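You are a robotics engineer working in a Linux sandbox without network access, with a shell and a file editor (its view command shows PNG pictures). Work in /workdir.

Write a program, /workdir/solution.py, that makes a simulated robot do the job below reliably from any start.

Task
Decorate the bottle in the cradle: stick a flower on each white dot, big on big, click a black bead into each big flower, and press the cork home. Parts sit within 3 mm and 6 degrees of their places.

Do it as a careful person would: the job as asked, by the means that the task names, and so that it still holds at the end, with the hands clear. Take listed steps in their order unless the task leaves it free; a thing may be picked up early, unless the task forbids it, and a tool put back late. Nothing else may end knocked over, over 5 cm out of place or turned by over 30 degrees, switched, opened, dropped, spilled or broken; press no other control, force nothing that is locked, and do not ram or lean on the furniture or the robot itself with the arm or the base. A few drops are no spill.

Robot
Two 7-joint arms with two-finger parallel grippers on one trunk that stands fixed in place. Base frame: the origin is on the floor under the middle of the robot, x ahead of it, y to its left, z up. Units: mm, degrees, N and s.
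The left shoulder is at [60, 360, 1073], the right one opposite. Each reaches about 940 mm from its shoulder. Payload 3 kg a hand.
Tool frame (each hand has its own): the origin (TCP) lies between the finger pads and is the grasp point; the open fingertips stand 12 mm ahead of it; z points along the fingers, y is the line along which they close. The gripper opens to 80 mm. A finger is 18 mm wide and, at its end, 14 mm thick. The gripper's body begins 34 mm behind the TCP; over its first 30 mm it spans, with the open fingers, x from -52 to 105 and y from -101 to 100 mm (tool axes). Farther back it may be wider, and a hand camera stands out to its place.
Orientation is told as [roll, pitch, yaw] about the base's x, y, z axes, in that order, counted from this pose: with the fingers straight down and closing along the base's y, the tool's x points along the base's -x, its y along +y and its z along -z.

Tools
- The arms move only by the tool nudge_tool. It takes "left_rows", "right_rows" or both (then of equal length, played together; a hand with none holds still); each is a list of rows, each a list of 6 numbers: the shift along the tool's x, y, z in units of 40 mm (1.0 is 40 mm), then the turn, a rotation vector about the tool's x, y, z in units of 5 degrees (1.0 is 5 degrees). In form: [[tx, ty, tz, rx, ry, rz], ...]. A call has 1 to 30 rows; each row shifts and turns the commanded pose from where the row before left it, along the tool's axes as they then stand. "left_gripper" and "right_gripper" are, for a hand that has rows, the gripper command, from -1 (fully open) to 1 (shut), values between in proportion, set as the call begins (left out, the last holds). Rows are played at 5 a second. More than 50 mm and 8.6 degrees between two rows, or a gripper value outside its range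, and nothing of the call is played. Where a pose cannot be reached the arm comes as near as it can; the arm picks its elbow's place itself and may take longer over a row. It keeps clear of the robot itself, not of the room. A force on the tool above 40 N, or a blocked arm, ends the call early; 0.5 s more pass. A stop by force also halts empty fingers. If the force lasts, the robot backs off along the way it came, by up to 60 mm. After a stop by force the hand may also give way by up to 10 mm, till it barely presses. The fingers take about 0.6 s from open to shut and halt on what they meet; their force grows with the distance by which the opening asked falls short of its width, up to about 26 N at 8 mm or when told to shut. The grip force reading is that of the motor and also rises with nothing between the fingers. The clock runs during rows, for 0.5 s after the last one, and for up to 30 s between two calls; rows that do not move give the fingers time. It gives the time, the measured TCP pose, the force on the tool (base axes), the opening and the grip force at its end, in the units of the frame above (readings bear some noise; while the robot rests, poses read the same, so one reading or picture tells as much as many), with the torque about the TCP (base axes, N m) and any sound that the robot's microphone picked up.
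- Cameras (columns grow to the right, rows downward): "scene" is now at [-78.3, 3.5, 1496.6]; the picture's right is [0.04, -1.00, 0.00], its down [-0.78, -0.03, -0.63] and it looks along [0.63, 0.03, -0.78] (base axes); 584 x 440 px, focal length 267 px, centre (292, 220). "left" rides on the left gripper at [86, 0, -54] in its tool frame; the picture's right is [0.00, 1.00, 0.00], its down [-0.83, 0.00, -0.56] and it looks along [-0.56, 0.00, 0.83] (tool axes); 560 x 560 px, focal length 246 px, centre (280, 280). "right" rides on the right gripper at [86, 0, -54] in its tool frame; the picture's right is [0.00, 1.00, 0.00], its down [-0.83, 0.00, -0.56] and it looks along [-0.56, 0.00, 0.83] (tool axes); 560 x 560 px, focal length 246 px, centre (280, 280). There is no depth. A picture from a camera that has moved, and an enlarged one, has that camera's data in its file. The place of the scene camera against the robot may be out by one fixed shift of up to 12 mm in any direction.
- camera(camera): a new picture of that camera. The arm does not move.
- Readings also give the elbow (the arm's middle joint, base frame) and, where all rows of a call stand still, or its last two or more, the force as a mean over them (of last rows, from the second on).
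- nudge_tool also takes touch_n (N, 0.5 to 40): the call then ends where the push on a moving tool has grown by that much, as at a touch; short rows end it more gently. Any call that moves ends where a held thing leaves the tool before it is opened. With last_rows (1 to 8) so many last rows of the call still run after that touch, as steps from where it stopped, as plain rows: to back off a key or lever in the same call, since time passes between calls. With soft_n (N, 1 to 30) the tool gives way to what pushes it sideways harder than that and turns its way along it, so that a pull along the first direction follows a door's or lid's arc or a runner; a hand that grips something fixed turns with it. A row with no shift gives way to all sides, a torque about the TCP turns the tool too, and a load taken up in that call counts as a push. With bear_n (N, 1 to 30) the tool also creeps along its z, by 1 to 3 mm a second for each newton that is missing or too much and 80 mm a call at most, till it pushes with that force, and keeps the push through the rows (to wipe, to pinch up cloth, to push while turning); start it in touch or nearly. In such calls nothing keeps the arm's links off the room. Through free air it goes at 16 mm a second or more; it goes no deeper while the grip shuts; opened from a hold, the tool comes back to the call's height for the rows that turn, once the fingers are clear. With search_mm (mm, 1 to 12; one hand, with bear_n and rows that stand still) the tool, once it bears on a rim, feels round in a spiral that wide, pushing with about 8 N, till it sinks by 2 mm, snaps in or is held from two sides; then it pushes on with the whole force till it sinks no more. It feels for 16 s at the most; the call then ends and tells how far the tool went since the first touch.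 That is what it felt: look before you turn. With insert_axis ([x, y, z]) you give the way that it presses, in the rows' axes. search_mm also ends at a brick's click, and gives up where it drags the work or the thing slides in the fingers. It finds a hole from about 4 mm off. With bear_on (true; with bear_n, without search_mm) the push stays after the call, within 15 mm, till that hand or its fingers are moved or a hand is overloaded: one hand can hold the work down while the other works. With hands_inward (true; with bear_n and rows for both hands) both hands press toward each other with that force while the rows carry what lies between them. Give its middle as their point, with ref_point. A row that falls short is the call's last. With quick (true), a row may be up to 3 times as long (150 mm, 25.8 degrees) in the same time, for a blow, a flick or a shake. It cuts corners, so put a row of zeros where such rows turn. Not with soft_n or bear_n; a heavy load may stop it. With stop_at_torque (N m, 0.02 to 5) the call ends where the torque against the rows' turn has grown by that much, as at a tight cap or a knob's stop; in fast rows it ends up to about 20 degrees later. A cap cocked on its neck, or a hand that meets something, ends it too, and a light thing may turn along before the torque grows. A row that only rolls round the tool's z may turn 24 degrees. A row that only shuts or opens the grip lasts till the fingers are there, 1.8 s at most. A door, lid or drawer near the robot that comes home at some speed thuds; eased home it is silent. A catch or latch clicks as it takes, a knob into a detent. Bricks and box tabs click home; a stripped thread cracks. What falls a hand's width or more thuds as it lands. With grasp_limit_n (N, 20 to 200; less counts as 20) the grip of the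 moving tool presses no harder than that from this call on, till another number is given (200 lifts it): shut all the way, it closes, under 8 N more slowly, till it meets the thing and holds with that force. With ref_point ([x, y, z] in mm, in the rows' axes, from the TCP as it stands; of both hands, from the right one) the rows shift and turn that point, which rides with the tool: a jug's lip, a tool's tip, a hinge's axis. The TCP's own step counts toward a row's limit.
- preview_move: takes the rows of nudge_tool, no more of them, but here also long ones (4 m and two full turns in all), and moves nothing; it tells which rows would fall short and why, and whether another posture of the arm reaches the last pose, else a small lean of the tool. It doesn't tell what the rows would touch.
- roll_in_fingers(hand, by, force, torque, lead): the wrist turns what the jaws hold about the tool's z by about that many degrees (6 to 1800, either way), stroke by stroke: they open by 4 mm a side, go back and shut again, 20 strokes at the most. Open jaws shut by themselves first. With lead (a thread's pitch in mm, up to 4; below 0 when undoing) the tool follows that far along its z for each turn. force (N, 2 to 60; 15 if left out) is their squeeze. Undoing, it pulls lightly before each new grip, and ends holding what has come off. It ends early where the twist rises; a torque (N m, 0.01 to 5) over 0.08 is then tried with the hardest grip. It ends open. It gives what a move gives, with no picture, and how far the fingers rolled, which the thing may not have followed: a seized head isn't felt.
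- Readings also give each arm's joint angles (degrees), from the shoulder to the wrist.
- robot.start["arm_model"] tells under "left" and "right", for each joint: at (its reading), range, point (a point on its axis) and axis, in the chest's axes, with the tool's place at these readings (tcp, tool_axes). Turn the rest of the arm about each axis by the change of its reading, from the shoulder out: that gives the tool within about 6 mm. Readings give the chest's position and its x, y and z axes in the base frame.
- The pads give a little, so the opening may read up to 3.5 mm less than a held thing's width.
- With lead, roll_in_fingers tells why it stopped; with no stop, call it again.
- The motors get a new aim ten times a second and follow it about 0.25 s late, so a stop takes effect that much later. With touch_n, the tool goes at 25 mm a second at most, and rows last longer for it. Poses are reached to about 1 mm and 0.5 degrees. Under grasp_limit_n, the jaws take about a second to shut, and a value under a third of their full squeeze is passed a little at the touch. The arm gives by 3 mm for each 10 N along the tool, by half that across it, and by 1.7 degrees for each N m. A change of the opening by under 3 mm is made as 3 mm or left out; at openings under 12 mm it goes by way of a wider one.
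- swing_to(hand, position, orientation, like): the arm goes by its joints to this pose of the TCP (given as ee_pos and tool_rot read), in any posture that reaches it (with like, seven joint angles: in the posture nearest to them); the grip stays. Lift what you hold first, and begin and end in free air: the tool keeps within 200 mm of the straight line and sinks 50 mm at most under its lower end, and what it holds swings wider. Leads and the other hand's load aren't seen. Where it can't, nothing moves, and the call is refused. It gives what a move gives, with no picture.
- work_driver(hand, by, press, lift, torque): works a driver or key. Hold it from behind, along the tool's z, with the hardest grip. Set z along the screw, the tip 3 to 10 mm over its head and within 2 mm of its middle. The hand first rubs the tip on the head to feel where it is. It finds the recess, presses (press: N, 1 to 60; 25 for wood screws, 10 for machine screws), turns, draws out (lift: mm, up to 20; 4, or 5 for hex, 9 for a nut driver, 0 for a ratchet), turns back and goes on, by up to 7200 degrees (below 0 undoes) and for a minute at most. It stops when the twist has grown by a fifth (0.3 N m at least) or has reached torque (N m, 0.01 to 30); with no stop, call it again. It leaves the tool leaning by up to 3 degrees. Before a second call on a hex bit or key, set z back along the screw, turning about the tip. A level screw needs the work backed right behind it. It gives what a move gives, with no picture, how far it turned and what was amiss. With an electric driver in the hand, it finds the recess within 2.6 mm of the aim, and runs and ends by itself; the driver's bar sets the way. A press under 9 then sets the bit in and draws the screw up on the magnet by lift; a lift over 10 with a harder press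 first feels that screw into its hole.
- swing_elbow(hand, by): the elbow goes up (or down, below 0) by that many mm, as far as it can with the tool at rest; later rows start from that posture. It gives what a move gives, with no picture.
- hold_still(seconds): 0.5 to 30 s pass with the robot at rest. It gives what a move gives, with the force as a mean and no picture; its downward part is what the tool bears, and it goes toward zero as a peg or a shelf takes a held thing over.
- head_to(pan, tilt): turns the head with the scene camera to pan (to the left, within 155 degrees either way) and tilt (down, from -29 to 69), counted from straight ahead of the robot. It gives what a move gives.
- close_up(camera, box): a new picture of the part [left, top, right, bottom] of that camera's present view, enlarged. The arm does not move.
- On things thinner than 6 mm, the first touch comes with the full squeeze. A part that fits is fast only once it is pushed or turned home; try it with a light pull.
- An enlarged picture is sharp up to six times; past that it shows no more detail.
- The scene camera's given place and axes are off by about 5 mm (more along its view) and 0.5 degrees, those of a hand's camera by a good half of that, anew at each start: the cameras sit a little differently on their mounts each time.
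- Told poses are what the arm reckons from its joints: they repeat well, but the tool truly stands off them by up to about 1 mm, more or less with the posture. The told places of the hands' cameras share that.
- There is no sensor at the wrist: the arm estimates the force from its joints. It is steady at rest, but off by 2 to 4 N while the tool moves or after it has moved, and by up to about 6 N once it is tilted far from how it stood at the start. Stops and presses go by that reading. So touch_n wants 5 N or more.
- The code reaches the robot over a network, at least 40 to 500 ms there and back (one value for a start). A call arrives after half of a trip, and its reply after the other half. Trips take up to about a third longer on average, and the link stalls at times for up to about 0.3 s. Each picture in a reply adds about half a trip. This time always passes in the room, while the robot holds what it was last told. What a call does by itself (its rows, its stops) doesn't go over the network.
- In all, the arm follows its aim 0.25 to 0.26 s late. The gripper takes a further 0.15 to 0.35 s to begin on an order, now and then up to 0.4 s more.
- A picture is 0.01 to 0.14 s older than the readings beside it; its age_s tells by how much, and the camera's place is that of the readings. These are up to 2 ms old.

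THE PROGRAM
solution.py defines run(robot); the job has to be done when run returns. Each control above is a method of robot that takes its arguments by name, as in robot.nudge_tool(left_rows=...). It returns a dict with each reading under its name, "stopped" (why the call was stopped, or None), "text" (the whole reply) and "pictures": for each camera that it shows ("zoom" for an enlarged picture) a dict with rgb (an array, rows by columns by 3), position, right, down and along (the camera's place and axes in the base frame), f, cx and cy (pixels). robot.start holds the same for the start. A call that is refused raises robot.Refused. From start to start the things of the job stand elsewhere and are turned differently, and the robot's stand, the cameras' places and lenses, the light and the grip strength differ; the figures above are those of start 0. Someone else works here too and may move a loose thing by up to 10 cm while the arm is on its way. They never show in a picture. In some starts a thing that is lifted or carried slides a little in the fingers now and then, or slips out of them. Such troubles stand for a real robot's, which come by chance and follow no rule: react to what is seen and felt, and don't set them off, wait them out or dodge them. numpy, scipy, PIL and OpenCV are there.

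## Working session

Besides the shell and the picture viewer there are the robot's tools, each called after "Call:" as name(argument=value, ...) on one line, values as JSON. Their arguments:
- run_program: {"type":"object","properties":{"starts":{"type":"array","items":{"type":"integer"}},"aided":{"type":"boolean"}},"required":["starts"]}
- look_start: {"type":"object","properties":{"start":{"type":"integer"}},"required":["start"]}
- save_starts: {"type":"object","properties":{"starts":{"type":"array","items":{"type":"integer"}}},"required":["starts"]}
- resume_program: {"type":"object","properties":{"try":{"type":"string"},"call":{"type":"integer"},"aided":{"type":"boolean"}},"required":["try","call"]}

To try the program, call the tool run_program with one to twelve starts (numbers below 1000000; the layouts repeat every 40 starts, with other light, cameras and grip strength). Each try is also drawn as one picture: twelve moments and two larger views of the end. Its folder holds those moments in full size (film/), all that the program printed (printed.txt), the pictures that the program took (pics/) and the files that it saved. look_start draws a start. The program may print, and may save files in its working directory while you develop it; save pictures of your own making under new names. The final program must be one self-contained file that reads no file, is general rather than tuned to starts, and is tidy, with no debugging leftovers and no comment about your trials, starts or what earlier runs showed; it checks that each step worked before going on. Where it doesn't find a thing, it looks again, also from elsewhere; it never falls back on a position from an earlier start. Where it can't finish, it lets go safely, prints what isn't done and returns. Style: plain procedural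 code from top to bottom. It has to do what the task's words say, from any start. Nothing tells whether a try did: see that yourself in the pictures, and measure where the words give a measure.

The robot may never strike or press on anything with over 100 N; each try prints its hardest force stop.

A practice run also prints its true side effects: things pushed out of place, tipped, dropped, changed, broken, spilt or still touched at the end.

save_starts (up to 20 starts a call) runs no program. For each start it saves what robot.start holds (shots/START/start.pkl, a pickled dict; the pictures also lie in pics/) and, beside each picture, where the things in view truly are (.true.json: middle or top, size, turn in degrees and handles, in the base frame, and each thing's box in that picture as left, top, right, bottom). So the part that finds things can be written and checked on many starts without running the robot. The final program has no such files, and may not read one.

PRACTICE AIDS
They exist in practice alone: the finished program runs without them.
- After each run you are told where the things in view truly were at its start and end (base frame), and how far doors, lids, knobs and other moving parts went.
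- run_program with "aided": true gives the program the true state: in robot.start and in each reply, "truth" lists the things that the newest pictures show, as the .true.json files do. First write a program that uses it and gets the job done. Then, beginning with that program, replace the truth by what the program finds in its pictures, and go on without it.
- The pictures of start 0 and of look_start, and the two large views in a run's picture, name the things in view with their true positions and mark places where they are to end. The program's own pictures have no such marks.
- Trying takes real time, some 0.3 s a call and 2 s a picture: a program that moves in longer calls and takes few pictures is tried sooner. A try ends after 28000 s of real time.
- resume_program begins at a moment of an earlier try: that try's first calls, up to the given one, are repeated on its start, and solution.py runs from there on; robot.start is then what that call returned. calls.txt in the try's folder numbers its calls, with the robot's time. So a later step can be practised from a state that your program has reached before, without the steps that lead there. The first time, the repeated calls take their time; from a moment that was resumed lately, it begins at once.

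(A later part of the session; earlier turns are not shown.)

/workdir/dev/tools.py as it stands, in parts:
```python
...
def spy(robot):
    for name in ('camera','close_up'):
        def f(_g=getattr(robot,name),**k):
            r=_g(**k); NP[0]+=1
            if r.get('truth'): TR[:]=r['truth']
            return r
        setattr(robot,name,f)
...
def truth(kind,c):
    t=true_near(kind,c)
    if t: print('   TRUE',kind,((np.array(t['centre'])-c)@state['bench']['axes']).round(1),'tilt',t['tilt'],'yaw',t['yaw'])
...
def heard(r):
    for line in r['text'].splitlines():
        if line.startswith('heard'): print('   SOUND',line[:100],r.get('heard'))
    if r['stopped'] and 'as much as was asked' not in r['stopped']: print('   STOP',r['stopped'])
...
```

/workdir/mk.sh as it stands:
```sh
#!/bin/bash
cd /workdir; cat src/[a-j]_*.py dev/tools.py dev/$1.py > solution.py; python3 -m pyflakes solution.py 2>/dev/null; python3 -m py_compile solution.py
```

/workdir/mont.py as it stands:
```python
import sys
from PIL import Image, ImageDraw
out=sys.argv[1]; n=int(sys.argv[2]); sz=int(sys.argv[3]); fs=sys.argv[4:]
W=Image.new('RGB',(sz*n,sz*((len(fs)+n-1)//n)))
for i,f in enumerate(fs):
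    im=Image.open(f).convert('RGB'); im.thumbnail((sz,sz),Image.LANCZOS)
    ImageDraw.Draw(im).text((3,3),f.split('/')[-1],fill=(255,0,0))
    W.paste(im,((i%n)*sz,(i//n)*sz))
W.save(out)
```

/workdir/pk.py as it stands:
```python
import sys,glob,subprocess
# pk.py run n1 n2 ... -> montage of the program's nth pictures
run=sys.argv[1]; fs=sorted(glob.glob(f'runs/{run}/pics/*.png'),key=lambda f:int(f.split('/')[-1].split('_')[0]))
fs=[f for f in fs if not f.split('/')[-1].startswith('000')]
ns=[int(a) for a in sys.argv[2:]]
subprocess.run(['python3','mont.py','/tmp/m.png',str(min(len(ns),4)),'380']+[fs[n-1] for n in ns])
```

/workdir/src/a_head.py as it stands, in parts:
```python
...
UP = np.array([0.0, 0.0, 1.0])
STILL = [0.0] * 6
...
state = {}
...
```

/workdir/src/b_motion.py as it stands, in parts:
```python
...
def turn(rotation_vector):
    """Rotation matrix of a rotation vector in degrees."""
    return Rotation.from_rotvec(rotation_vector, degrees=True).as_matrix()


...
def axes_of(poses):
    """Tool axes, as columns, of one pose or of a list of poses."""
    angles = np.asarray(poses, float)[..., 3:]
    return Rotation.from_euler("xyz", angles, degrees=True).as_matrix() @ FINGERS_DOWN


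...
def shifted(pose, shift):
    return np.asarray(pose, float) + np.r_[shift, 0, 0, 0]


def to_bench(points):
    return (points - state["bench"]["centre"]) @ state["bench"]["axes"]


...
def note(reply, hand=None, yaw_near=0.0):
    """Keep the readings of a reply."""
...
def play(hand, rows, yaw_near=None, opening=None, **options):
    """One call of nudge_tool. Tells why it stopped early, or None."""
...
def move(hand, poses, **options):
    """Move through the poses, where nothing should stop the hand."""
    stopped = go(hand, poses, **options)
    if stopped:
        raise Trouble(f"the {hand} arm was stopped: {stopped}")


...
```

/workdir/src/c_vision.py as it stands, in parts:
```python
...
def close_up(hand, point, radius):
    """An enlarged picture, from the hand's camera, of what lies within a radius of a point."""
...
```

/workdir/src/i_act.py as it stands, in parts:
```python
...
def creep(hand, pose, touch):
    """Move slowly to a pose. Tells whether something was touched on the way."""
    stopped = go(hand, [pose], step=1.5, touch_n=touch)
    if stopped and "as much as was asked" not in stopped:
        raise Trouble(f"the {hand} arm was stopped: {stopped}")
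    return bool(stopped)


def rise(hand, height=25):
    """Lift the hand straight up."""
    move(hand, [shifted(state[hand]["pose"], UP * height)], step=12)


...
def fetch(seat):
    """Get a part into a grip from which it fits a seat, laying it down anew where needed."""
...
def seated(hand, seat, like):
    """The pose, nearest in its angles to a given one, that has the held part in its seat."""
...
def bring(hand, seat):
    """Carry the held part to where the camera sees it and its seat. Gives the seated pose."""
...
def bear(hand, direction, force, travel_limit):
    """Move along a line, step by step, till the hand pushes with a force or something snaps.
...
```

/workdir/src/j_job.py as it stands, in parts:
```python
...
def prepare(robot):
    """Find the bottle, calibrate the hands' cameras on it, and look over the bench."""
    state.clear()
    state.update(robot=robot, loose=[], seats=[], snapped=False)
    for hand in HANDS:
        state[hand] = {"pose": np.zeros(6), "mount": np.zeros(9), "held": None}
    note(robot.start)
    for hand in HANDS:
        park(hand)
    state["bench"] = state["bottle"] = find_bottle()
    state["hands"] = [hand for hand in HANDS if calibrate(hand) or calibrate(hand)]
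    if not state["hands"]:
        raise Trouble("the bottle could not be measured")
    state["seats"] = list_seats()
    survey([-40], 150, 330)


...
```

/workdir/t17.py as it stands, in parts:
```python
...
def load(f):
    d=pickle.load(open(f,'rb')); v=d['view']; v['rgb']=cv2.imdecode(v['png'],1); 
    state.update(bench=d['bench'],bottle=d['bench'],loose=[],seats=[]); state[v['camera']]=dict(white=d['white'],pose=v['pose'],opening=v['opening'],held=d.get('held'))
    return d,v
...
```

```bash
cd /workdir; cat dev/ex7.py dev/ex8.py dev/ex10.py; grep -n -A32 "SEAT small \[ 68. -26.  22.\] try 0" runs/021_start0/printed.txt | cut -c1-170
```

```text
import pickle, time
LOG=[];TR=[]
def begin(robot):
    state.clear()
    state.update(robot=robot, parts=[])
    for hand in HANDS:
        state[hand] = {"pose": np.zeros(6), "mount": np.zeros(9)}
    note(robot.start)
def spy(robot):
    for name in ('camera','close_up'):
        def f(_g=getattr(robot,name),**k):
            r=_g(**k)
            for t in r.get('truth',[]):
                old=[o for o in TR if o['name']==t['name'] and np.linalg.norm(np.array(o['centre'])-t['centre'])<4]
                if old: old[0].update(t)
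                else: TR.append(t)
            return r
        setattr(robot,name,f)
def spy_preview(robot):
    g=robot.preview_move
    def f(**k):
        r=g(**k)
        if 'every row is in reach' not in r['text']:
            open('previews.txt','a').write(str({h:state[h]['pose'].round().tolist() for h in HANDS if h+'_rows' in k})+' '+str(state.get('goal'))+' '+r['text'][:400]+'\n')
        return r
    robot.preview_move=f
    t=globals()['travel']
    def tr(hand,goal,*a,**k):
        state['goal']=np.round(goal).tolist()
        return t(hand,goal,*a,**k)
    globals()['travel']=tr
def run(robot):
    t0=time.time()
    begin(robot); spy(robot); spy_preview(robot)
    for h in HANDS: park(h)
    state['bench']=b=find_bottle()
    print('scene',b['centre'].round(),np.degrees(np.arctan2(*b["axes"][1::-1, 0])).round(1),round(b['misfit'],2))
    names={'big resin flower':'big','small resin flower':'small','centre bead':'bead','bottle cork':'cork'}
    done=[]
    for h in HANDS:
        ok=calibrate(h)
        if not ok: print(h,'calibration failed'); continue
        for u in ((-190,-10) if h=='left' else (150,350)):
            P=from_bench([u,-45,BOARD_TOP])
            if face(h,P,330):
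                LOG.append(('survey',picture(h),None)); LOG.append(('surveyz',close_up(h,P,165),None))
            else: print('no view',u)
        for t in list(TR):
            if t['name'] in names and not any(t is d for d in done) and (h=='right' or to_bench(np.array(t['centre']))[0]<0):
                c=np.array(t['centre']); r=32 if names[t['name']]=='cork' else 22
                if not face(h,c,190): print('no view',t['name']); continue
                done.append(t)
                LOG.append(('top',close_up(h,c,r),dict(t)))
                if face(h,c,150,-5): LOG.append(('side',close_up(h,c,r),dict(t)))
    pickle.dump(dict(log=LOG,truth=TR,state={k:v for k,v in state.items() if k!='robot'}),open('survey.pkl','wb'))
    print('parts',len(done),'real',round(time.time()-t0))
def run(robot):
    spy(robot); t0=time.time()
    prepare(robot)
    print('loose',[(p['kind'],to_bench(p['centre'])[:2].round().tolist()) for p in state['loose'] if p['sure']>SURE])
    dots=sorted(state[state['hands'][0]]['dots'],key=lambda d:-d['radius'])
    print('FLOWER'); stick_flower(dots[0])
    print('BEAD'); click_bead(dots[0])
    print('CORK'); fit_cork()
    print('real',round(time.time()-t0))
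def run(robot):
    spy(robot); t0=time.time()
    prepare(robot)
    for s in state['seats'][:6]:
        s['part']=dict(kind=s['kind'],centre=s['centre']+UP*4.5,axes=np.eye(3),sure=9); s['home']=True
    for s in state['seats'][6:9]:
        print('SEAT',to_bench(s['centre']).round())
        try:
            hand=fetch(s); bring(hand,s); print('   brought',state[hand]['pose'].round())
        except Trouble as t: print(t)
        free_hands()
        s['part']=dict(kind='bead',centre=s['centre']+UP*4.9,axes=np.eye(3),sure=9)
    for s in state['seats']: s['part']=None
    fill(state['seats'][-1])
    print(state['seats'][-1]['home'],EV)
    for h in HANDS: park(h)
    print('real',round(time.time()-t0))
89:SEAT small [ 68. -26.  22.] try 0 t 390
90-  fit p52 small [259   5 -15] tilt 2 m 0.83 err [ 0.1  0.2 -0.8] tt 0
91-  plan right [ 747 -103  783    0    0    8] op 23 cost 2.1 c [-0.   0.5  8.7]
92-  hover p53 small [259   6 -15] tilt 0 m 0.90 err [ 0.5  0.5 -0.8] tt 0
93-   at grip [ 0.   0.1  0.3  0.1 -0.1  0.2]
94-  held p54 small [60 -6 49] tilt 1 m 0.79 err [ 0.3  0.5 -0. ] tt 1 c [-0.2  0.3  8.6] d [-0.3  0.3 -0.4] dang 1.0
95-   dot [-0.8  0.6  0. ] 6.4 1.0
96-  contact p56 small [ 66 -25  27] tilt 1 m 0.76 err [-0.3  1.9 -1.8] tt 0 off [ 0.4  0.7  0.9  0.  -0.3  0.3] miss [0.4 1.6 0. ]
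97-  contact p57 small [ 67 -26  27] tilt 1 m 0.77 err [ 0.5  1.7 -1.8] tt 0 off [ 0.   0.1  1.  -0.2 -0.1  0.1] miss [0.3 0.4 0. ]
98-  released p58 small [ 68 -26  27] tilt 1 m 0.90 err [ 0.4  0.9 -0.8] tt 0 miss [ 0.1 -0.4  0. ]
99-   press pose [590.2   9.3 833.7  -0.    0.   68.5]
100-     push 0.0 [590.8   9.3 834.5] [-0.3 -0.1 -0.5] False
101-     push 0.1 [590.3   9.5 834.4] [-1.2 -0.9  4.7] False
102-     push 0.1 [590.8  10.1 834.4] [-1.4 -1.  10. ] False
103-     push 0.2 [590.9  10.2 834.3] [-3.3 -2.4 15.8] False
104-     push 0.2 [591.2  10.4 834.3] [-3.8 -2.5 17.6] False
105-     push 0.2 [591.2  10.3 834.3] [-2.  -0.7 18.5] False
106-   pressed -1.6 False
107-  check p59 [1.8 0.3 0. ] yaw 0.0 misfit 0.93
108-   TRUE bottle [-0.9  0.3  1.3] tilt 90 yaw 45.0
109-   seat p59 big [32 -8 27] tilt 1 m 0.79 err [ 0.6 -1.  -1.8] tt 0 off [-1.7  0.2  4.5]
110-   seat p59 big [ 1 23 26] tilt 0 m 0.90 err [ 0.  -0.4 -1.9] tt 0 off [-0.8 -0.6  4.4]
111-   seat p59 big [-14 -23  27] tilt 1 m 0.90 err [ 0.5 -1.  -1.8] tt 0 off [-2.3 -1.5  4.5]
112-   seat p59 small [48 27 26] tilt 0 m 0.69 err [ 0.5 -0.5 -0.9] tt 0 off [-0.8 -0.4  4.5]
113-   seat p59 small [ 69 -26  27] tilt 1 m 0.00 err [ 14.2 -39.9  -1.8] tt 0 off [ 0.4 -0.2  4.5]
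114-SEAT small [ 69. -25.  22.] try 1 t 474
115-  fit p61 small [ 232 -136  -16] tilt 3 m 0.88 err [ 0.2 -1.   0.4] tt 0
116-  plan right [ 629 -184  781    0    0  108] op 23 cost 2.4 c [-0.   0.5  8.4]
117-  hover p62 small [ 232 -136  -17] tilt 0 m 0.89 err [ 0.2 -0.6  0.1] tt 0
118-   at grip [ 0.4 -0.2  0.1  0.   0.   0.1]
119-  held p63 small [ 49 -15  49] tilt 0 m 0.44 err [-0.   0.5 -0.5] tt 0 c [-0.8  0.2  7.8] d [-0.5  0.2 -0.6] dang 0.2
120-small flower: the small flower does not sit well in the fingers
121-  check p64 [ 1.8 -0.1  0. ] yaw 0.0 misfit 1.04
```

```bash
cd /workdir; for r in runs/015_start0 runs/016_start0; do echo == $r; head -c 5000 $r/printed.txt | cut -c1-150; done | tail -90
```

```text
  plan right [586 -83 782   0   0 -41] op 33 cost 2.0 c [0.  0.8 8.7]
  hover p19 big [131 -94 -17] tilt 0 m 0.88 err [ 0.4 -0.2  0.4] tt 0
   at grip [-0.1  0.7  0.1  0.3  0.2 -0.1]
  held p20 big [33 -8 62] tilt 1 m 0.85 err [ 0.7  0.8 -0.3] tt 0 c [-0.7  0.   8.6] d [-0.   0.  -0.1] dang 1.2
   dot [0.6 0.4 0. ] 10.7 1.0
   STOP stopped in row 5 (right hand): the force on the tool changed by as much as was asked; the commanded pose now lies on the row's line, as far al
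   first stop: stopped in row 5 (right hand): the force on the tool changed by as much as was asked; the commanded pose now lies on the row's line, as
Traceback (most recent call last):
  File "solution.py", line 1519, in run
    print('FLOWER'); stick_flower(dots[0])
                     ~~~~~~~~~~~~^^^^^^^^^
  File "solution.py", line 1397, in stick_flower
    touched = creep(hand, shifted(pose, -4 * UP), 6)
  File "solution.py", line 1196, in creep
    raise Trouble(f"the {hand} arm was stopped: {stopped}")
<run_path>.Trouble: the right arm was stopped: stopped in row 5 (right hand): the force on the tool changed by as much as was asked; the commanded pos
== runs/016_start0
left mount [ 0.68  2.19  6.82  0.1   0.16 -0.04  0.19  0.2   0.18] res 0.08 n 19 True bench [560.1  76.3 791.7] yaw -44.74 misfit 0.48
right mount [-1.33 -1.84  1.82  0.34 -0.11 -0.13 -0.89  0.28  1.5 ] res 0.10 n 20 True bench [560.   76.3 791.3] yaw -44.94 misfit 0.83
loose [('big', [-82.0, -96.0]), ('bead', [-171.0, 50.0]), ('bead', [-166.0, -170.0]), ('cork', [-223.0, 6.0]), ('big', [131.0, -93.0]), ('small', [-12
FLOWER
  fit p18 big [131 -94 -17] tilt 2 m 0.86 err [ 0.4 -0.9  0.9] tt 0
  plan right [586 -84 782   0   0 -41] op 33 cost 1.7 c [0.  0.8 8.2]
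  hover p19 big [131 -94 -17] tilt 0 m 0.89 err [ 0.5 -0.6  0.8] tt 0
   at grip [ 0.3 -0.5 -0.3  0.1  0.2 -0.2]
  held p20 big [32 -8 63] tilt 1 m 0.84 err [ 0.3 -0.1 -0.1] tt 0 c [0.  0.  7.9] d [-0.5  0.   0. ] dang 1.1
   dot [0.2 0.3 0. ] 10.7 1.0
  contact p22 big [32 -7 26] tilt 1 m 0.73 err [ 0.8 -0.6 -0.3] tt 0 touched True off [ 0.8  0.3 -0.1 -0.3  0.  -0. ] miss [0.4 0.2 0. ]
   press pose [577.8  48.4 835.2   0.    0.  -12. ]
     push 0.0 [578.2  48.4 834.5] [ 0.4 -0.4  0. ]
     push 2.5 [578.2  48.5 834.5] [-0.8 -1.4  4.1]
     push 5.0 [578.3  48.6 834.4] [-2.5 -3.   9.7]
     push 6.7 [578.5  48.9 834.4] [-4.2 -4.3 14.4]
     push 7.7 [578.5  49.  834.5] [-3.5 -3.8 13.8]
     push 8.7 [578.5  49.2 834.5] [-2.3 -4.3 15.6]
     push 9.4 [578.7  49.2 834.5] [-1.7 -2.2 16.8]
     push 10.0 [578.7  49.2 834.5] [-2.2 -2.7 18.8]
   pressed -0.3
BEAD
  fit p24 bead [  45 -147  -16] tilt 92 m 0.91 err [ 0.  -0.3  0.1] tt 90
solution.py:1182: UserWarning: Gimbal lock detected. Setting third angle to zero since it is not possible to uniquely determine all angles.
  ends = seatings(hand, held, seat, part) if seat else layings(hand, held, part)
  plan left [ 495  -59  783    0  -10 -171] op 19 cost 5.0 c [-5.3  0.   9.4]
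  hover p25 bead [  44 -148  -17] tilt 90 m 0.81 err [-0.9 -0.1  0. ] tt 90
   at grip [-0.1 -0.6  0.3  0.1  0.2 -0. ]
  held p26 bead [ 31 -21  61] tilt 1 m 0.67 err [-0.8 -0.9  0.5] tt 2 c [-4.2 -0.2  8.8] d [ 0.9 -0.2 -0.8] dang 8.6
  hole p27 big [32 -7 26] tilt 1 m 0.36 err [-0.3 -0.   0.6] tt 0 off [-0.01 -0.12  4.5 ] r 2.3 seen 0.5166666666666667
   over [ 0.1 -0.1  6.6  1.4  0.2  1.4] [ 572.   43.  834.    0.   81. -138.] short 2.021956644721275
   in False [ 0.2 -0.2  0.2 -0.3 -0.  -0.3] [-0.2 -1.   1.8]
   TRUE bead [0.1 0.3 3.9] tilt 2 yaw -147.0
   TRUE bead [0.1 0.3 3.9] tilt 0 yaw -147.0
   press pose [ 577.7   48.9  848.     0.     0.  -138. ]
     push 0.0 [577.8  48.8 846.2] [ 0.5 -0.8  0.1]
     push 2.5 [578.1  48.6 846.1] [ 0.3 -0.8  2.7]
     push 5.0 [578.2  48.6 845.9] [ 0.3 -0.8  8.2]
     push 7.5 [578.5  48.3 845.8] [-1.1  0.2 12.5]
   SOUND heard: snap
     push 10.0 [578.2  48.4 845. ] [-3.5  1.7 15.7]
     push 12.4 [578.4  48.1 845. ] [-5.3  4.3 21.8]
     push 13.8 [578.6  48.  844.8] [-5.3  2.6 23.4]
     push 14.8 [578.8  47.9 844.8] [-6.   3.4 25.7]
     push 15.6 [578.8  47.7 844.7] [-4.5  3.4 27. ]
     push 16.2 [578.9  47.7 844.7] [-4.2  3.2 26.9]
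     push 16.8 [579.   47.5 844.7] [-5.   3.8 29.1]
   pressed -0.7
   TRUE bead [0.8 1.  2.9] tilt 0 yaw -148.0
CORK
  fit p33 cork [-226    5   -6] tilt 89 m 0.68 err [-0.3 -0.4  0.5] tt 90
  plan right [403 239 788   0   0 135] op 37 cost 4.0 c [0. 0. 2.]
  hover p34 cork [-226    5   -6] tilt 90 m 0.90 err [-0.1 -0.1  0.5] tt 90
   at grip [ 0.1  0.2  0.1 -0.2 -0.2  0. ]
  held p35 cork [-133    0    1] tilt 90 m 0.10 err [-0.4 -0.2  0.9] tt 90 c [0.1 0.1 2.1] d [0.  0.1 0.1] dang 0.0
Traceback (most recent call last):
  File "solution.py", line 1519, in run
    print('CORK'); fit_cork()
                   ~~~~~~~~^^
  File "solution.py", line 1453, in fit_cork
    look_at_held(hand, close_up(hand, in_room(arm["held"], arm["pose"])["centre"], 34))
    ~~~~~~~~~~~~^^^^^^^^^^^^^^^^^^^^^^^^^^^^^^^^^^^^^^^^^^^^^^^^^^^^^^^^^^^^^^^^^^^^^^^
  File "solution.py", line 1296, in look_at_held
    raise Trouble(f"the {NAMES[held['kind']]} does not sit well in the fingers")
<run_path>.Trouble: the cork does not sit well in the fingers
```

```bash
cd /workdir; python3 pk.py 021_start0 58 59 60 63 64 65 66 73; python3 - <<'E'
import pickle,numpy as np
for n in ('057_contact','059_check','063_held','064_check','073_check'):
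    d=pickle.load(open(f'/workdir/runs/021_start0/d_{n}.pkl','rb'))
    b=d['bench']
    print(n,[(((np.array(t['centre'])-b['centre'])@b['axes']).round().tolist(),t['tilt']) for t in d['truth'] if 'small resin' in t['name']])
E
sed -n 120,150p runs/021_start0/printed.txt | cut -c1-170; head -4 runs/021_start0/printed.txt | cut -c1-400
```

```text
057_contact [([47.0, 27.0, 27.0], 0), ([232.0, -136.0, -17.0], 0), ([68.0, -27.0, 28.0], 0)]
059_check [([48.0, 27.0, 27.0], 0), ([231.0, -136.0, -17.0], 0), ([40.0, -122.0, -17.0], 180)]
063_held [([48.0, 27.0, 27.0], 0), ([50.0, -16.0, 49.0], 0), ([40.0, -122.0, -17.0], 180)]
064_check [([48.0, 27.0, 27.0], 0), ([120.0, -99.0, -17.0], 0), ([40.0, -122.0, -17.0], 180)]
073_check [([47.0, 27.0, 26.0], 0), ([66.0, -27.0, 26.0], 0), ([39.0, -122.0, -18.0], 180)]
small flower: the small flower does not sit well in the fingers
  check p64 [ 1.8 -0.1  0. ] yaw 0.0 misfit 1.04
   TRUE bottle [-1.   0.6  1.3] tilt 90 yaw 45.0
   seat p64 big [32 -8 27] tilt 1 m 0.77 err [ 0.3 -1.3 -1.8] tt 0 off [-1.7  0.2  4.5]
   seat p64 big [ 1 23 26] tilt 0 m 0.91 err [-0.3 -0.5 -1.9] tt 0 off [-0.9 -0.5  4.4]
   seat p64 big [-15 -24  27] tilt 1 m 0.91 err [ 0.1 -1.2 -1.8] tt 0 off [-2.5 -1.5  4.5]
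   seat p64 small [48 27 26] tilt 0 m 0.71 err [ 0.2 -0.6 -0.9] tt 0 off [-0.9 -0.3  4.5]
SEAT small [ 69. -26.  22.] try 2 t 521
  fit p67 small [120 -99 -17] tilt 6 m 0.75 err [-0.4  0.3 -0.4] tt 0
  plan left [575 -79 781   0   0  28] op 23 cost 2.5 c [-0.   0.5  8.7]
  hover p68 small [120 -99 -18] tilt 0 m 0.90 err [ 0.4 -0.1 -0.2] tt 0
   at grip [-0.4 -0.3  0.4  0.4  0.2 -0.1]
  held p69 small [ 91 -23  50] tilt 1 m 0.86 err [ 0.4 -0.8 -0.9] tt 0 c [-0.9 -0.5  8.7] d [-0.4 -0.5 -0.5] dang 0.3
   dot [-1.6  0.9  0. ] 6.1 1.0
  contact p71 small [ 68 -26  27] tilt 0 m 0.78 err [ 0.8 -1.6 -0.9] tt 1 off [0.  0.1 0.1 0.2 0.2 0.1] miss [ 0.5 -0.6  0. ]
  released p72 small [ 67 -26  26] tilt 0 m 0.86 err [ 0.3 -1.1  0.1] tt 0 miss [-0.1 -0.1 -0. ]
   press pose [590.9   9.1 834.6  -0.   -0.  -37.4]
     push 0.0 [591.3   9.  834.5] [-0.7  1.1 -0.5] False
     push 0.0 [591.4   9.  834.5] [-0.2  0.   4.6] False
     push 0.1 [591.9   8.8 834.4] [-1.8  1.4 11. ] False
     push 0.1 [592.    8.7 834.4] [-3.6  2.8 17.1] False
     push 0.2 [592.    8.6 834.3] [-1.9  2.8 18.4] False
   pressed -0.7 False
  check p73 [1.3 0.1 0. ] yaw -0.0 misfit 0.38
   TRUE bottle [-0.6  0.4  0.4] tilt 90 yaw 45.0
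   seat p73 big [33 -8 27] tilt 1 m 0.81 err [ 0.7 -0.4  0.1] tt 0 off [-1.   0.2  4.5]
   seat p73 big [ 1 23 26] tilt 0 m 0.87 err [ 0.1 -0.8 -1. ] tt 0 off [-0.1 -0.8  4.4]
   seat p73 big [-14 -23  27] tilt 1 m 0.82 err [-0.1 -0.4 -0.9] tt 0 off [-1.5 -1.4  4.5]
   seat p73 small [48 27 26] tilt 0 m 0.62 err [ 0.5 -0.9  0.1] tt 0 off [-0.1 -0.5  4.5]
   seat p73 small [ 67 -27  26] tilt 1 m 0.46 err [ 0.9 -1.3  0.1] tt 0 off [-1.3 -1.2  4.5]
SEAT small [81.  8. 22.] try 0 t 597
left misfit 0.5463990651064329
left mount [ 0.97  2.19  6.51  0.18  0.07  0.02  0.29  0.11 -0.17] res 0.09 n 24 True bench [560.2  76.2 790.6] yaw -44.88 misfit 0.55
right misfit 1.1711215670574178
right mount [-1.27 -2.12  1.35  0.4  -0.11 -0.22 -0.97  0.35  1.39] res 0.15 n 24 True bench [560.   76.2 789.7] yaw -44.91 misfit 1.17
```

View /tmp/m.png

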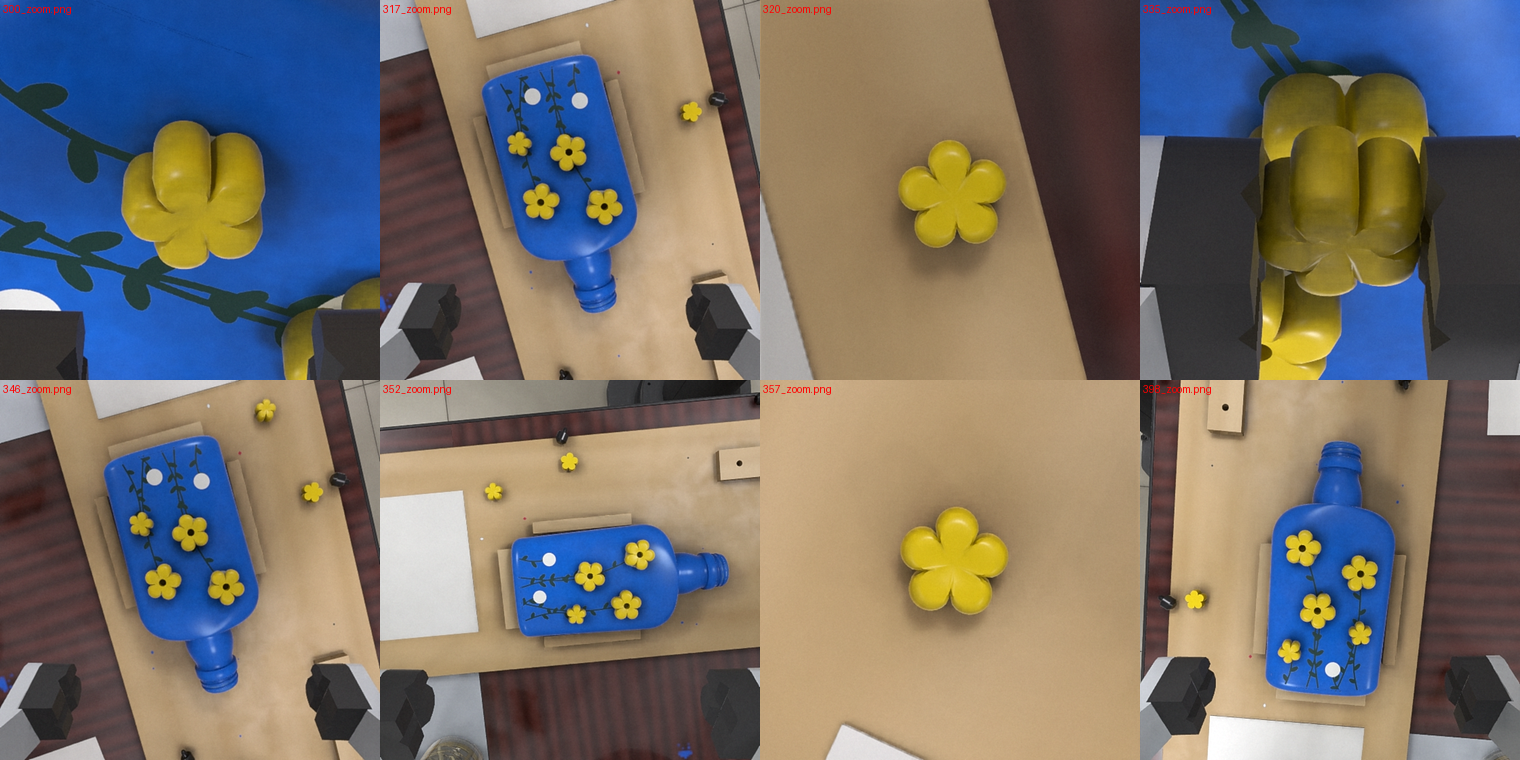

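```bash
cd /workdir; cat > dev/ex11.py <<'E'
def run(robot):
    spy(robot); t0=time.time()
    prepare(robot)
    x=state['bench']['centre'][0]
    variant=int(np.argmin(np.abs(np.array([560,666,630,700])-x)))
    smalls=state['seats'][3:6]
    smalls.sort(key=lambda s:to_bench(s['centre'])[0])   # back edge, front edge, middle
    order=[[(0,0,6),(0,0,14),(1,0,6),(1,0,14),(2,0,6),(2,0,14)],
           [(0,6,6),(0,6,14),(1,6,6),(1,6,14),(2,0,6),(2,0,14)],
           [(2,0,4),(2,0,8),(2,0,14),(2,0,20),(0,0,20),(1,0,20)],
           [(1,0,20),(1,3,20),(1,6,20),(0,0,20),(0,3,20),(0,6,20)]][variant]
    hand=fetch(smalls[order[0][0]]); arm=state[hand]
    for k,tilt,force in order:
        seat=smalls[k]
        v=to_bench(seat['centre'])[1]
        s=dict(seat,axes=turn(state['bench']['axes'][:,0]*-tilt*np.sign(v)))
        pose=bring(hand,s)
        pose=seated(hand,s,pose)
        move(hand,[shifted(pose,UP*20),shifted(pose,UP*9)],step=8)
        move(hand,[shifted(pose,UP*4)],step=3)
        arm['idle force']=arm['force']
        creep(hand,shifted(pose,-4*UP),6)
        print('TEST',k,tilt,force,(arm['pose']-pose).round(1))
        bear(hand,-UP,force,10)
        r=robot.hold_still(seconds=2); note(r); heard(r)
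        close_up(hand,seat['centre'],20); truth('small',seat['centre'])
        axes=axes_of(arm['pose']); z0=arm['pose'][2]; out=[]
        for i in range(int(force*0.36)+9):
            play(hand,[[*(UP@axes/40),0,0,0],STILL,STILL])
            out.append('%.1f/%.1f'%(arm['pose'][2]-z0,(arm['force']-arm['idle force'])[2]))
            if arm['pose'][2]-z0>3.5: break
        print('PULL',k,tilt,force,' '.join(out))
        rise(hand,20)
        close_up(hand,seat['centre'],30); truth('small',seat['centre']); truth('bottle',state['bench']['centre'])
        if arm['opening']<10: print('LOST'); break
    print('real',round(time.time()-t0))
E
./mk.sh ex11
```

```text
(no output)
```

Call:
run_program(starts=[0,3,4,24], aided=true)

```text
start 0: the program crashed; ended at 99 s after 60 calls; force stops 0; side effects: none; picture: runs/022_start0/film.png
truly, at the start (base frame, mm): big resin flower middle [434.0, 65.0, 773.0], turned -110.0 degrees; big resin flower middle [834.0, -210.0, 764.0], turned -100.0 degrees; big resin flower middle [586.0, -82.0, 773.0], turned 13.0 degrees; small resin flower middle [520.0, 219.0, 773.0], turned -60.0 degrees; small resin flower middle [628.0, -184.0, 773.0], turned 162.0 degrees; small resin flower middle [747.0, -103.0, 775.0], turned 62.0 degrees; centre bead middle [475.0, 232.0, 775.0], turned -119.0 degrees; centre bead middle [486.0, -60.0, 775.0], turned 107.0 degrees; bottle cork middle [408.0, 234.0, 785.0], turned -134.0 degrees; fan vanes middle [715.0, 474.0, 959.0], turned to 0.0 degrees (shut 0.0, open 180.0); stem-painted bottle middle [560.0, 76.0, 791.0], turned 45.0 degrees; test card middle [537.0, 340.0, 760.0], turned -40.0 degrees; flower project board middle [559.0, 36.0, 776.0],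 turned -45.0 degrees; banding wheel plate middle [785.0, 304.0, 809.0], turned to -0.0 degrees (shut 0.0, open 180.0); money plant middle [860.0, 74.0, 842.0], turned -45.0 degrees; banding wheel middle [785.0, 304.0, 777.0], turned -45.0 degrees
truly, at the end (base frame, mm): big resin flower middle [434.0, 65.0, 773.0], turned -110.0 degrees; big resin flower middle [834.0, -210.0, 764.0], turned -100.0 degrees; big resin flower middle [586.0, -82.0, 773.0], turned 13.0 degrees; small resin flower middle [520.0, 219.0, 773.0], turned -60.0 degrees; small resin flower middle [628.0, -184.0, 773.0], turned 162.0 degrees; small resin flower middle [747.0, -103.0, 775.0], turned 62.0 degrees; centre bead middle [475.0, 232.0, 775.0], turned -119.0 degrees; centre bead middle [486.0, -60.0, 775.0], turned 107.0 degrees; bottle cork middle [408.0, 234.0, 785.0], turned -134.0 degrees; test card middle [537.0, 340.0, 760.0], turned -40.0 degrees; stem-painted bottle middle [560.0, 76.0, 791.0], turned 45.0 degrees; flower project board middle [559.0, 36.0, 776.0], turned -45.0 degrees; banding wheel plate middle [785.0, 304.0, 809.0], turned to -0.0 degrees (shut 0.0, open 180.0); banding wheel middle [785.0, 304.0, 777.0], turned -45.0 degrees; fan speed dial middle [721.0, 464.0, 807.0], turned to 0.0 degrees (shut 0.0, open 120.0); fan vanes middle [715.0, 474.0, 959.0], turned to 0.0 degrees (shut 0.0, open 180.0)
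truly, parts that move: fan vanes turns from 0 (shut) to 180 (open) degrees: 0 at the start, 0 to 0 on the way, 0 at the end; banding wheel plate turns from 0 (shut) to 180 (open) degrees: -0 at the start, -0 to -0 on the way, -0 at the end; ink pad lid turns from 0 (shut) to 150 (open) degrees: -0 at the start, -0 to -0 on the way, -0 at the end; fan speed dial turns from 0 (shut) to 120 (open) degrees: 0 at the start, 0 to 0 on the way, 0 at the end
left misfit 0.5014842679236089
left mount [ 0.62  2.26  6.59  0.15  0.18 -0.    0.18  0.1   0.08] res 0.09 n 24 True bench [560.   76.1 791. ] yaw -44.82 misfit 0.50
right misfit 1.0255705749664863
right mount [-1.4  -1.95  1.44  0.33 -0.07 -0.16 -0.98  0.37  1.57] res 0.10 n 24 True bench [559.8  76.4 790.5] yaw -44.87 misfit 1.03
  fit p18 small [-129   73  -17] tilt 2 m 0.71 err [ 0.3 -0.1  0.8] tt 0
Traceback (most recent call last):
  File "solution.py", line 1772, in run
    hand=fetch(smalls[order[0][0]]); arm=state[hand]
  File "solution.py", line 1361, in fetch
    for plan in plans(part, seat)[:6]:
                ~~~~~^^^^^^^^^^^^
  File "solution.py", line 1263, in plans
    poses, openings, costs = grips(hand, part, seat is not None)
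                             ~~~~~^^^^^^^^^^^^^^^^^^^^^^^^^^^^^^
  File "solution.py", line 1196, in grips
    for side, pose in state["tried"]:
                      ~~~~~^^^^^^^^^
KeyError: 'tried'

start 3: the program crashed; ended at 77 s after 60 calls; force stops 0; side effects: none; picture: runs/022_start3/film.png
truly, at the start (base frame, mm): big resin flower middle [627.0, -200.0, 773.0], turned 169.0 degrees; big resin flower middle [763.0, -122.0, 773.0], turned 127.0 degrees; big resin flower middle [800.0, -155.0, 775.0], turned -22.0 degrees; small resin flower middle [590.0, -178.0, 764.0], turned 106.0 degrees; small resin flower middle [604.0, -138.0, 773.0], turned -61.0 degrees; small resin flower middle [718.0, -252.0, 773.0], turned 176.0 degrees; centre bead middle [600.0, 116.0, 775.0], turned -83.0 degrees; centre bead middle [472.0, 85.0, 775.0], turned -130.0 degrees; centre bead middle [460.0, 141.0, 775.0], turned 122.0 degrees; bottle cork middle [515.0, 128.0, 785.0], turned -134.0 degrees; flower project board middle [665.0, -70.0, 776.0], turned -45.0 degrees; test card middle [643.0, 234.0, 760.0], turned -40.0 degrees; stem-painted bottle middle [666.0, -30.0, 791.0], turned 45.0 degrees; fan vanes middle [821.0, 368.0, 959.0], turned to 0.0 degrees (shut 0.0, open 180.0)
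truly, at the end (base frame, mm): big resin flower middle [627.0, -200.0, 773.0], turned 169.0 degrees; big resin flower middle [763.0, -122.0, 773.0], turned 127.0 degrees; big resin flower middle [800.0, -155.0, 775.0], turned -22.0 degrees; small resin flower middle [590.0, -178.0, 764.0], turned 106.0 degrees; small resin flower middle [604.0, -138.0, 773.0], turned -61.0 degrees; small resin flower middle [718.0, -252.0, 773.0], turned 176.0 degrees; centre bead middle [600.0, 116.0, 775.0], turned -83.0 degrees; centre bead middle [472.0, 85.0, 775.0], turned -130.0 degrees; centre bead middle [460.0, 141.0, 775.0], turned 122.0 degrees; bottle cork middle [515.0, 128.0, 785.0], turned -134.0 degrees; flower project board middle [665.0, -70.0, 776.0], turned -45.0 degrees; stem-painted bottle middle [666.0, -30.0, 791.0], turned 45.0 degrees; rubber stamp middle [502.0, 573.0, 856.0], turned -35.0 degrees; ink pad lid middle [419.0, 660.0, 835.0], turned to -0.0 degrees (shut 0.0, open 150.0); money plant middle [967.0, -32.0, 842.0], turned -45.0 degrees; ink pad middle [420.0, 661.0, 826.0], turned -45.0 degrees
truly, parts that move: fan vanes turns from 0 (shut) to 180 (open) degrees: 0 at the start, 0 to 0 on the way, 0 at the end; ink pad lid turns from 0 (shut) to 150 (open) degrees: -0 at the start, -0 to -0 on the way, -0 at the end; banding wheel plate turns from 0 (shut) to 180 (open) degrees: -0 at the start, -0 to -0 on the way, -0 at the end
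left misfit 0.6773622525056524
left mount [-0.59  1.1   3.98  0.21  0.18  0.02  0.09 -0.43  0.04] res 0.11 n 22 True bench [665.7 -30.1 790.6] yaw -44.65 misfit 0.68
right misfit 0.83343235076249
right mount [-3.    3.08  2.56  0.02 -0.21  0.22  0.14  0.81  1.11] res 0.11 n 24 True bench [666.2 -28.7 790.6] yaw -44.20 misfit 0.83
  fit p19 small [  32 -122  -16] tilt 3 m 0.91 err [-0.2 -0.1  1.4] tt 0
Traceback (most recent call last):
  File "solution.py", line 1772, in run
    hand=fetch(smalls[order[0][0]]); arm=state[hand]
  File "solution.py", line 1361, in fetch
    for plan in plans(part, seat)[:6]:
                ~~~~~^^^^^^^^^^^^
  File "solution.py", line 1263, in plans
    poses, openings, costs = grips(hand, part, seat is not None)
                             ~~~~~^^^^^^^^^^^^^^^^^^^^^^^^^^^^^^
  File "solution.py", line 1196, in grips
    for side, pose in state["tried"]:
                      ~~~~~^^^^^^^^^
KeyError: 'tried'

start 4: the program crashed; ended at 73 s after 58 calls; force stops 0; side effects: none; picture: runs/022_start4/film.png
truly, at the start (base frame, mm): big resin flower middle [718.0, -107.0, 774.0], turned -85.0 degrees; big resin flower middle [900.0, -261.0, 764.0], turned -56.0 degrees; big resin flower middle [702.0, -224.0, 774.0], turned 49.0 degrees; small resin flower middle [583.0, -81.0, 773.0], turned -54.0 degrees; small resin flower middle [805.0, -63.0, 773.0], turned -108.0 degrees; small resin flower middle [617.0, -225.0, 764.0], turned 79.0 degrees; centre bead middle [509.0, 214.0, 775.0], turned 24.0 degrees; centre bead middle [652.0, -256.0, 766.0], turned 79.0 degrees; bottle cork middle [479.0, 163.0, 785.0], turned -135.0 degrees; stem-painted bottle middle [631.0, 5.0, 791.0], turned 45.0 degrees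; test card middle [608.0, 269.0, 760.0], turned -40.0 degrees; flower project board middle [629.0, -35.0, 776.0], turned -45.0 degrees; fan vanes middle [786.0, 403.0, 959.0], turned to 0.0 degrees (shut 0.0, open 180.0); banding wheel plate middle [856.0, 233.0, 809.0], turned to -0.0 degrees (shut 0.0, open 180.0); money plant middle [931.0, 3.0, 842.0], turned -45.0 degrees; banding wheel middle [856.0, 233.0, 777.0], turned -45.0 degrees
truly, at the end (base frame, mm): big resin flower middle [718.0, -107.0, 774.0], turned -85.0 degrees; big resin flower middle [900.0, -261.0, 764.0], turned -56.0 degrees; big resin flower middle [702.0, -224.0, 774.0], turned 49.0 degrees; small resin flower middle [583.0, -81.0, 773.0], turned -54.0 degrees; small resin flower middle [805.0, -63.0, 773.0], turned -108.0 degrees; small resin flower middle [617.0, -225.0, 764.0], turned 79.0 degrees; centre bead middle [509.0, 214.0, 775.0], turned 24.0 degrees; centre bead middle [652.0, -256.0, 766.0], turned 79.0 degrees; bottle cork middle [479.0, 163.0, 785.0], turned -135.0 degrees; money plant middle [931.0, 3.0, 842.0], turned -45.0 degrees; plant jar middle [911.0, 3.0, 804.0], turned -45.0 degrees; stem-painted bottle middle [631.0, 5.0, 791.0], turned 45.0 degrees; flower project board middle [629.0, -35.0, 776.0], turned -45.0 degrees; magenta paint pot middle [981.0, 32.0, 781.0], turned 85.0 degrees; red paint pot middle [1000.0, 13.0, 781.0], turned 90.0 degrees; navy blue paint pot middle [1000.0, 51.0, 781.0], turned 5.0 degrees
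truly, parts that move: fan vanes turns from 0 (shut) to 180 (open) degrees: 0 at the start, 0 to 0 on the way, 0 at the end; banding wheel plate turns from 0 (shut) to 180 (open) degrees: -0 at the start, -0 to -0 on the way, -0 at the end; ink pad lid turns from 0 (shut) to 150 (open) degrees: -0 at the start, -0 to -0 on the way, -0 at the end
left misfit 0.6916022966869021
left mount [-0.12  0.69  1.66  0.06  0.06 -0.06  0.07  0.34  0.04] res 0.08 n 22 True bench [630.1   5.5 790.6] yaw -44.88 misfit 0.69
right misfit 0.8598440103065252
right mount [-4.46 -1.19 -0.34  0.31  0.19 -0.11 -0.89 -0.14  1.45] res 0.13 n 24 True bench [630.3   5.9 790.6] yaw -44.75 misfit 0.86
  fit p18 small [173  74 -17] tilt 2 m 0.83 err [0.2 0.  0.9] tt 0
Traceback (most recent call last):
  File "solution.py", line 1772, in run
    hand=fetch(smalls[order[0][0]]); arm=state[hand]
  File "solution.py", line 1361, in fetch
    for plan in plans(part, seat)[:6]:
                ~~~~~^^^^^^^^^^^^
  File "solution.py", line 1263, in plans
    poses, openings, costs = grips(hand, part, seat is not None)
                             ~~~~~^^^^^^^^^^^^^^^^^^^^^^^^^^^^^^
  File "solution.py", line 1196, in grips
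    for side, pose in state["tried"]:
                      ~~~~~^^^^^^^^^
KeyError: 'tried'

start 24: the program crashed; ended at 89 s after 63 calls; force stops 0; side effects: none; picture: runs/022_start24/film.png
truly, at the start (base frame, mm): big resin flower middle [633.0, -155.0, 764.0], turned -21.0 degrees; big resin flower middle [583.0, 41.0, 774.0], turned -173.0 degrees; big resin flower middle [759.0, -91.0, 773.0], turned 60.0 degrees; small resin flower middle [587.0, 136.0, 773.0], turned -96.0 degrees; small resin flower middle [695.0, 75.0, 773.0], turned -150.0 degrees; small resin flower middle [712.0, -203.0, 764.0], turned 95.0 degrees; centre bead middle [562.0, 222.0, 775.0], turned -149.0 degrees; centre bead middle [710.0, 387.0, 775.0], turned -125.0 degrees; centre bead middle [543.0, 230.0, 768.0], turned 129.0 degrees; bottle cork middle [704.0, 426.0, 785.0], turned -180.0 degrees; stem-painted bottle middle [700.0, 207.0, 791.0], turned 0.0 degrees; flower project board middle [670.0, 180.0, 776.0], turned -90.0 degrees; test card middle [870.0, 410.0, 760.0], turned -85.0 degrees
truly, at the end (base frame, mm): big resin flower middle [633.0, -155.0, 764.0], turned -21.0 degrees; big resin flower middle [583.0, 41.0, 774.0], turned -173.0 degrees; big resin flower middle [759.0, -91.0, 773.0], turned 60.0 degrees; small resin flower middle [587.0, 136.0, 773.0], turned -96.0 degrees; small resin flower middle [695.0, 75.0, 773.0], turned -150.0 degrees; small resin flower middle [712.0, -203.0, 764.0], turned 95.0 degrees; centre bead middle [562.0, 222.0, 775.0], turned -149.0 degrees; centre bead middle [710.0, 387.0, 775.0], turned -125.0 degrees; centre bead middle [543.0, 230.0, 768.0], turned 129.0 degrees; bottle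 cork middle [704.0, 426.0, 785.0], turned -180.0 degrees; stem-painted bottle middle [700.0, 207.0, 791.0], turned 0.0 degrees; flower project board middle [670.0, 180.0, 776.0], turned -90.0 degrees; money plant middle [911.0, -6.0, 842.0], turned -90.0 degrees; plant jar middle [897.0, 7.0, 804.0], turned -90.0 degrees; red paint pot middle [966.0, -48.0, 781.0], turned 45.0 degrees; paint case lid middle [1021.0, 29.0, 767.0], turned to 180.0 degrees (shut 0.0, open 180.0)
truly, parts that move: banding wheel plate turns from 0 (shut) to 180 (open) degrees: -0 at the start, -0 to -0 on the way, -0 at the end; fan vanes turns from 0 (shut) to 180 (open) degrees: 0 at the start, 0 to 0 on the way, 0 at the end; paint case lid turns from 0 (shut) to 180 (open) degrees: 180 at the start, 180 to 180 on the way, 180 at the end
left misfit 0.5995036821412381
left mount [ 0.53  1.86 -6.24 -0.02 -0.09  0.08  0.23 -0.4  -0.06] res 0.08 n 24 True bench [700.1 207.8 790.7] yaw -89.78 misfit 0.60
    x right 0 [672 198 952   0  30 200] [687 132 933   0 -15  80] right hand would fall short: row 3, 4 (row 3: the arm is stretched; short by 2.0 mm and 4.0 degrees; another posture of the arm reaches the last pose)
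right misfit 0.9903338958811072
right mount [-1.41 -1.56  4.83 -0.07  0.17 -0.03  0.33  0.72  0.98] res 0.18 n 24 True bench [700.1 209.2 790. ] yaw -89.64 misfit 0.99
  fit p18 small [133  -5 -17] tilt 1 m 0.82 err [ 0.3 -0.3  1.1] tt 0
Traceback (most recent call last):
  File "solution.py", line 1772, in run
    hand=fetch(smalls[order[0][0]]); arm=state[hand]
  File "solution.py", line 1361, in fetch
    for plan in plans(part, seat)[:6]:
                ~~~~~^^^^^^^^^^^^
  File "solution.py", line 1263, in plans
    poses, openings, costs = grips(hand, part, seat is not None)
                             ~~~~~^^^^^^^^^^^^^^^^^^^^^^^^^^^^^^
  File "solution.py", line 1196, in grips
    for side, pose in state["tried"]:
                      ~~~~~^^^^^^^^^
KeyError: 'tried'
```

```bash
cd /workdir; sed -i 's/state.update(robot=robot, loose=\[\], seats=\[\], snapped=False)/state.update(robot=robot, loose=[], seats=[], tried=[], snapped=False)/' src/j_job.py; sed -i "s/    print('real',round(time.time()-t0))/    print('.'*1500)/" dev/ex11.py; ./mk.sh ex11
```

```text
(no output)
```

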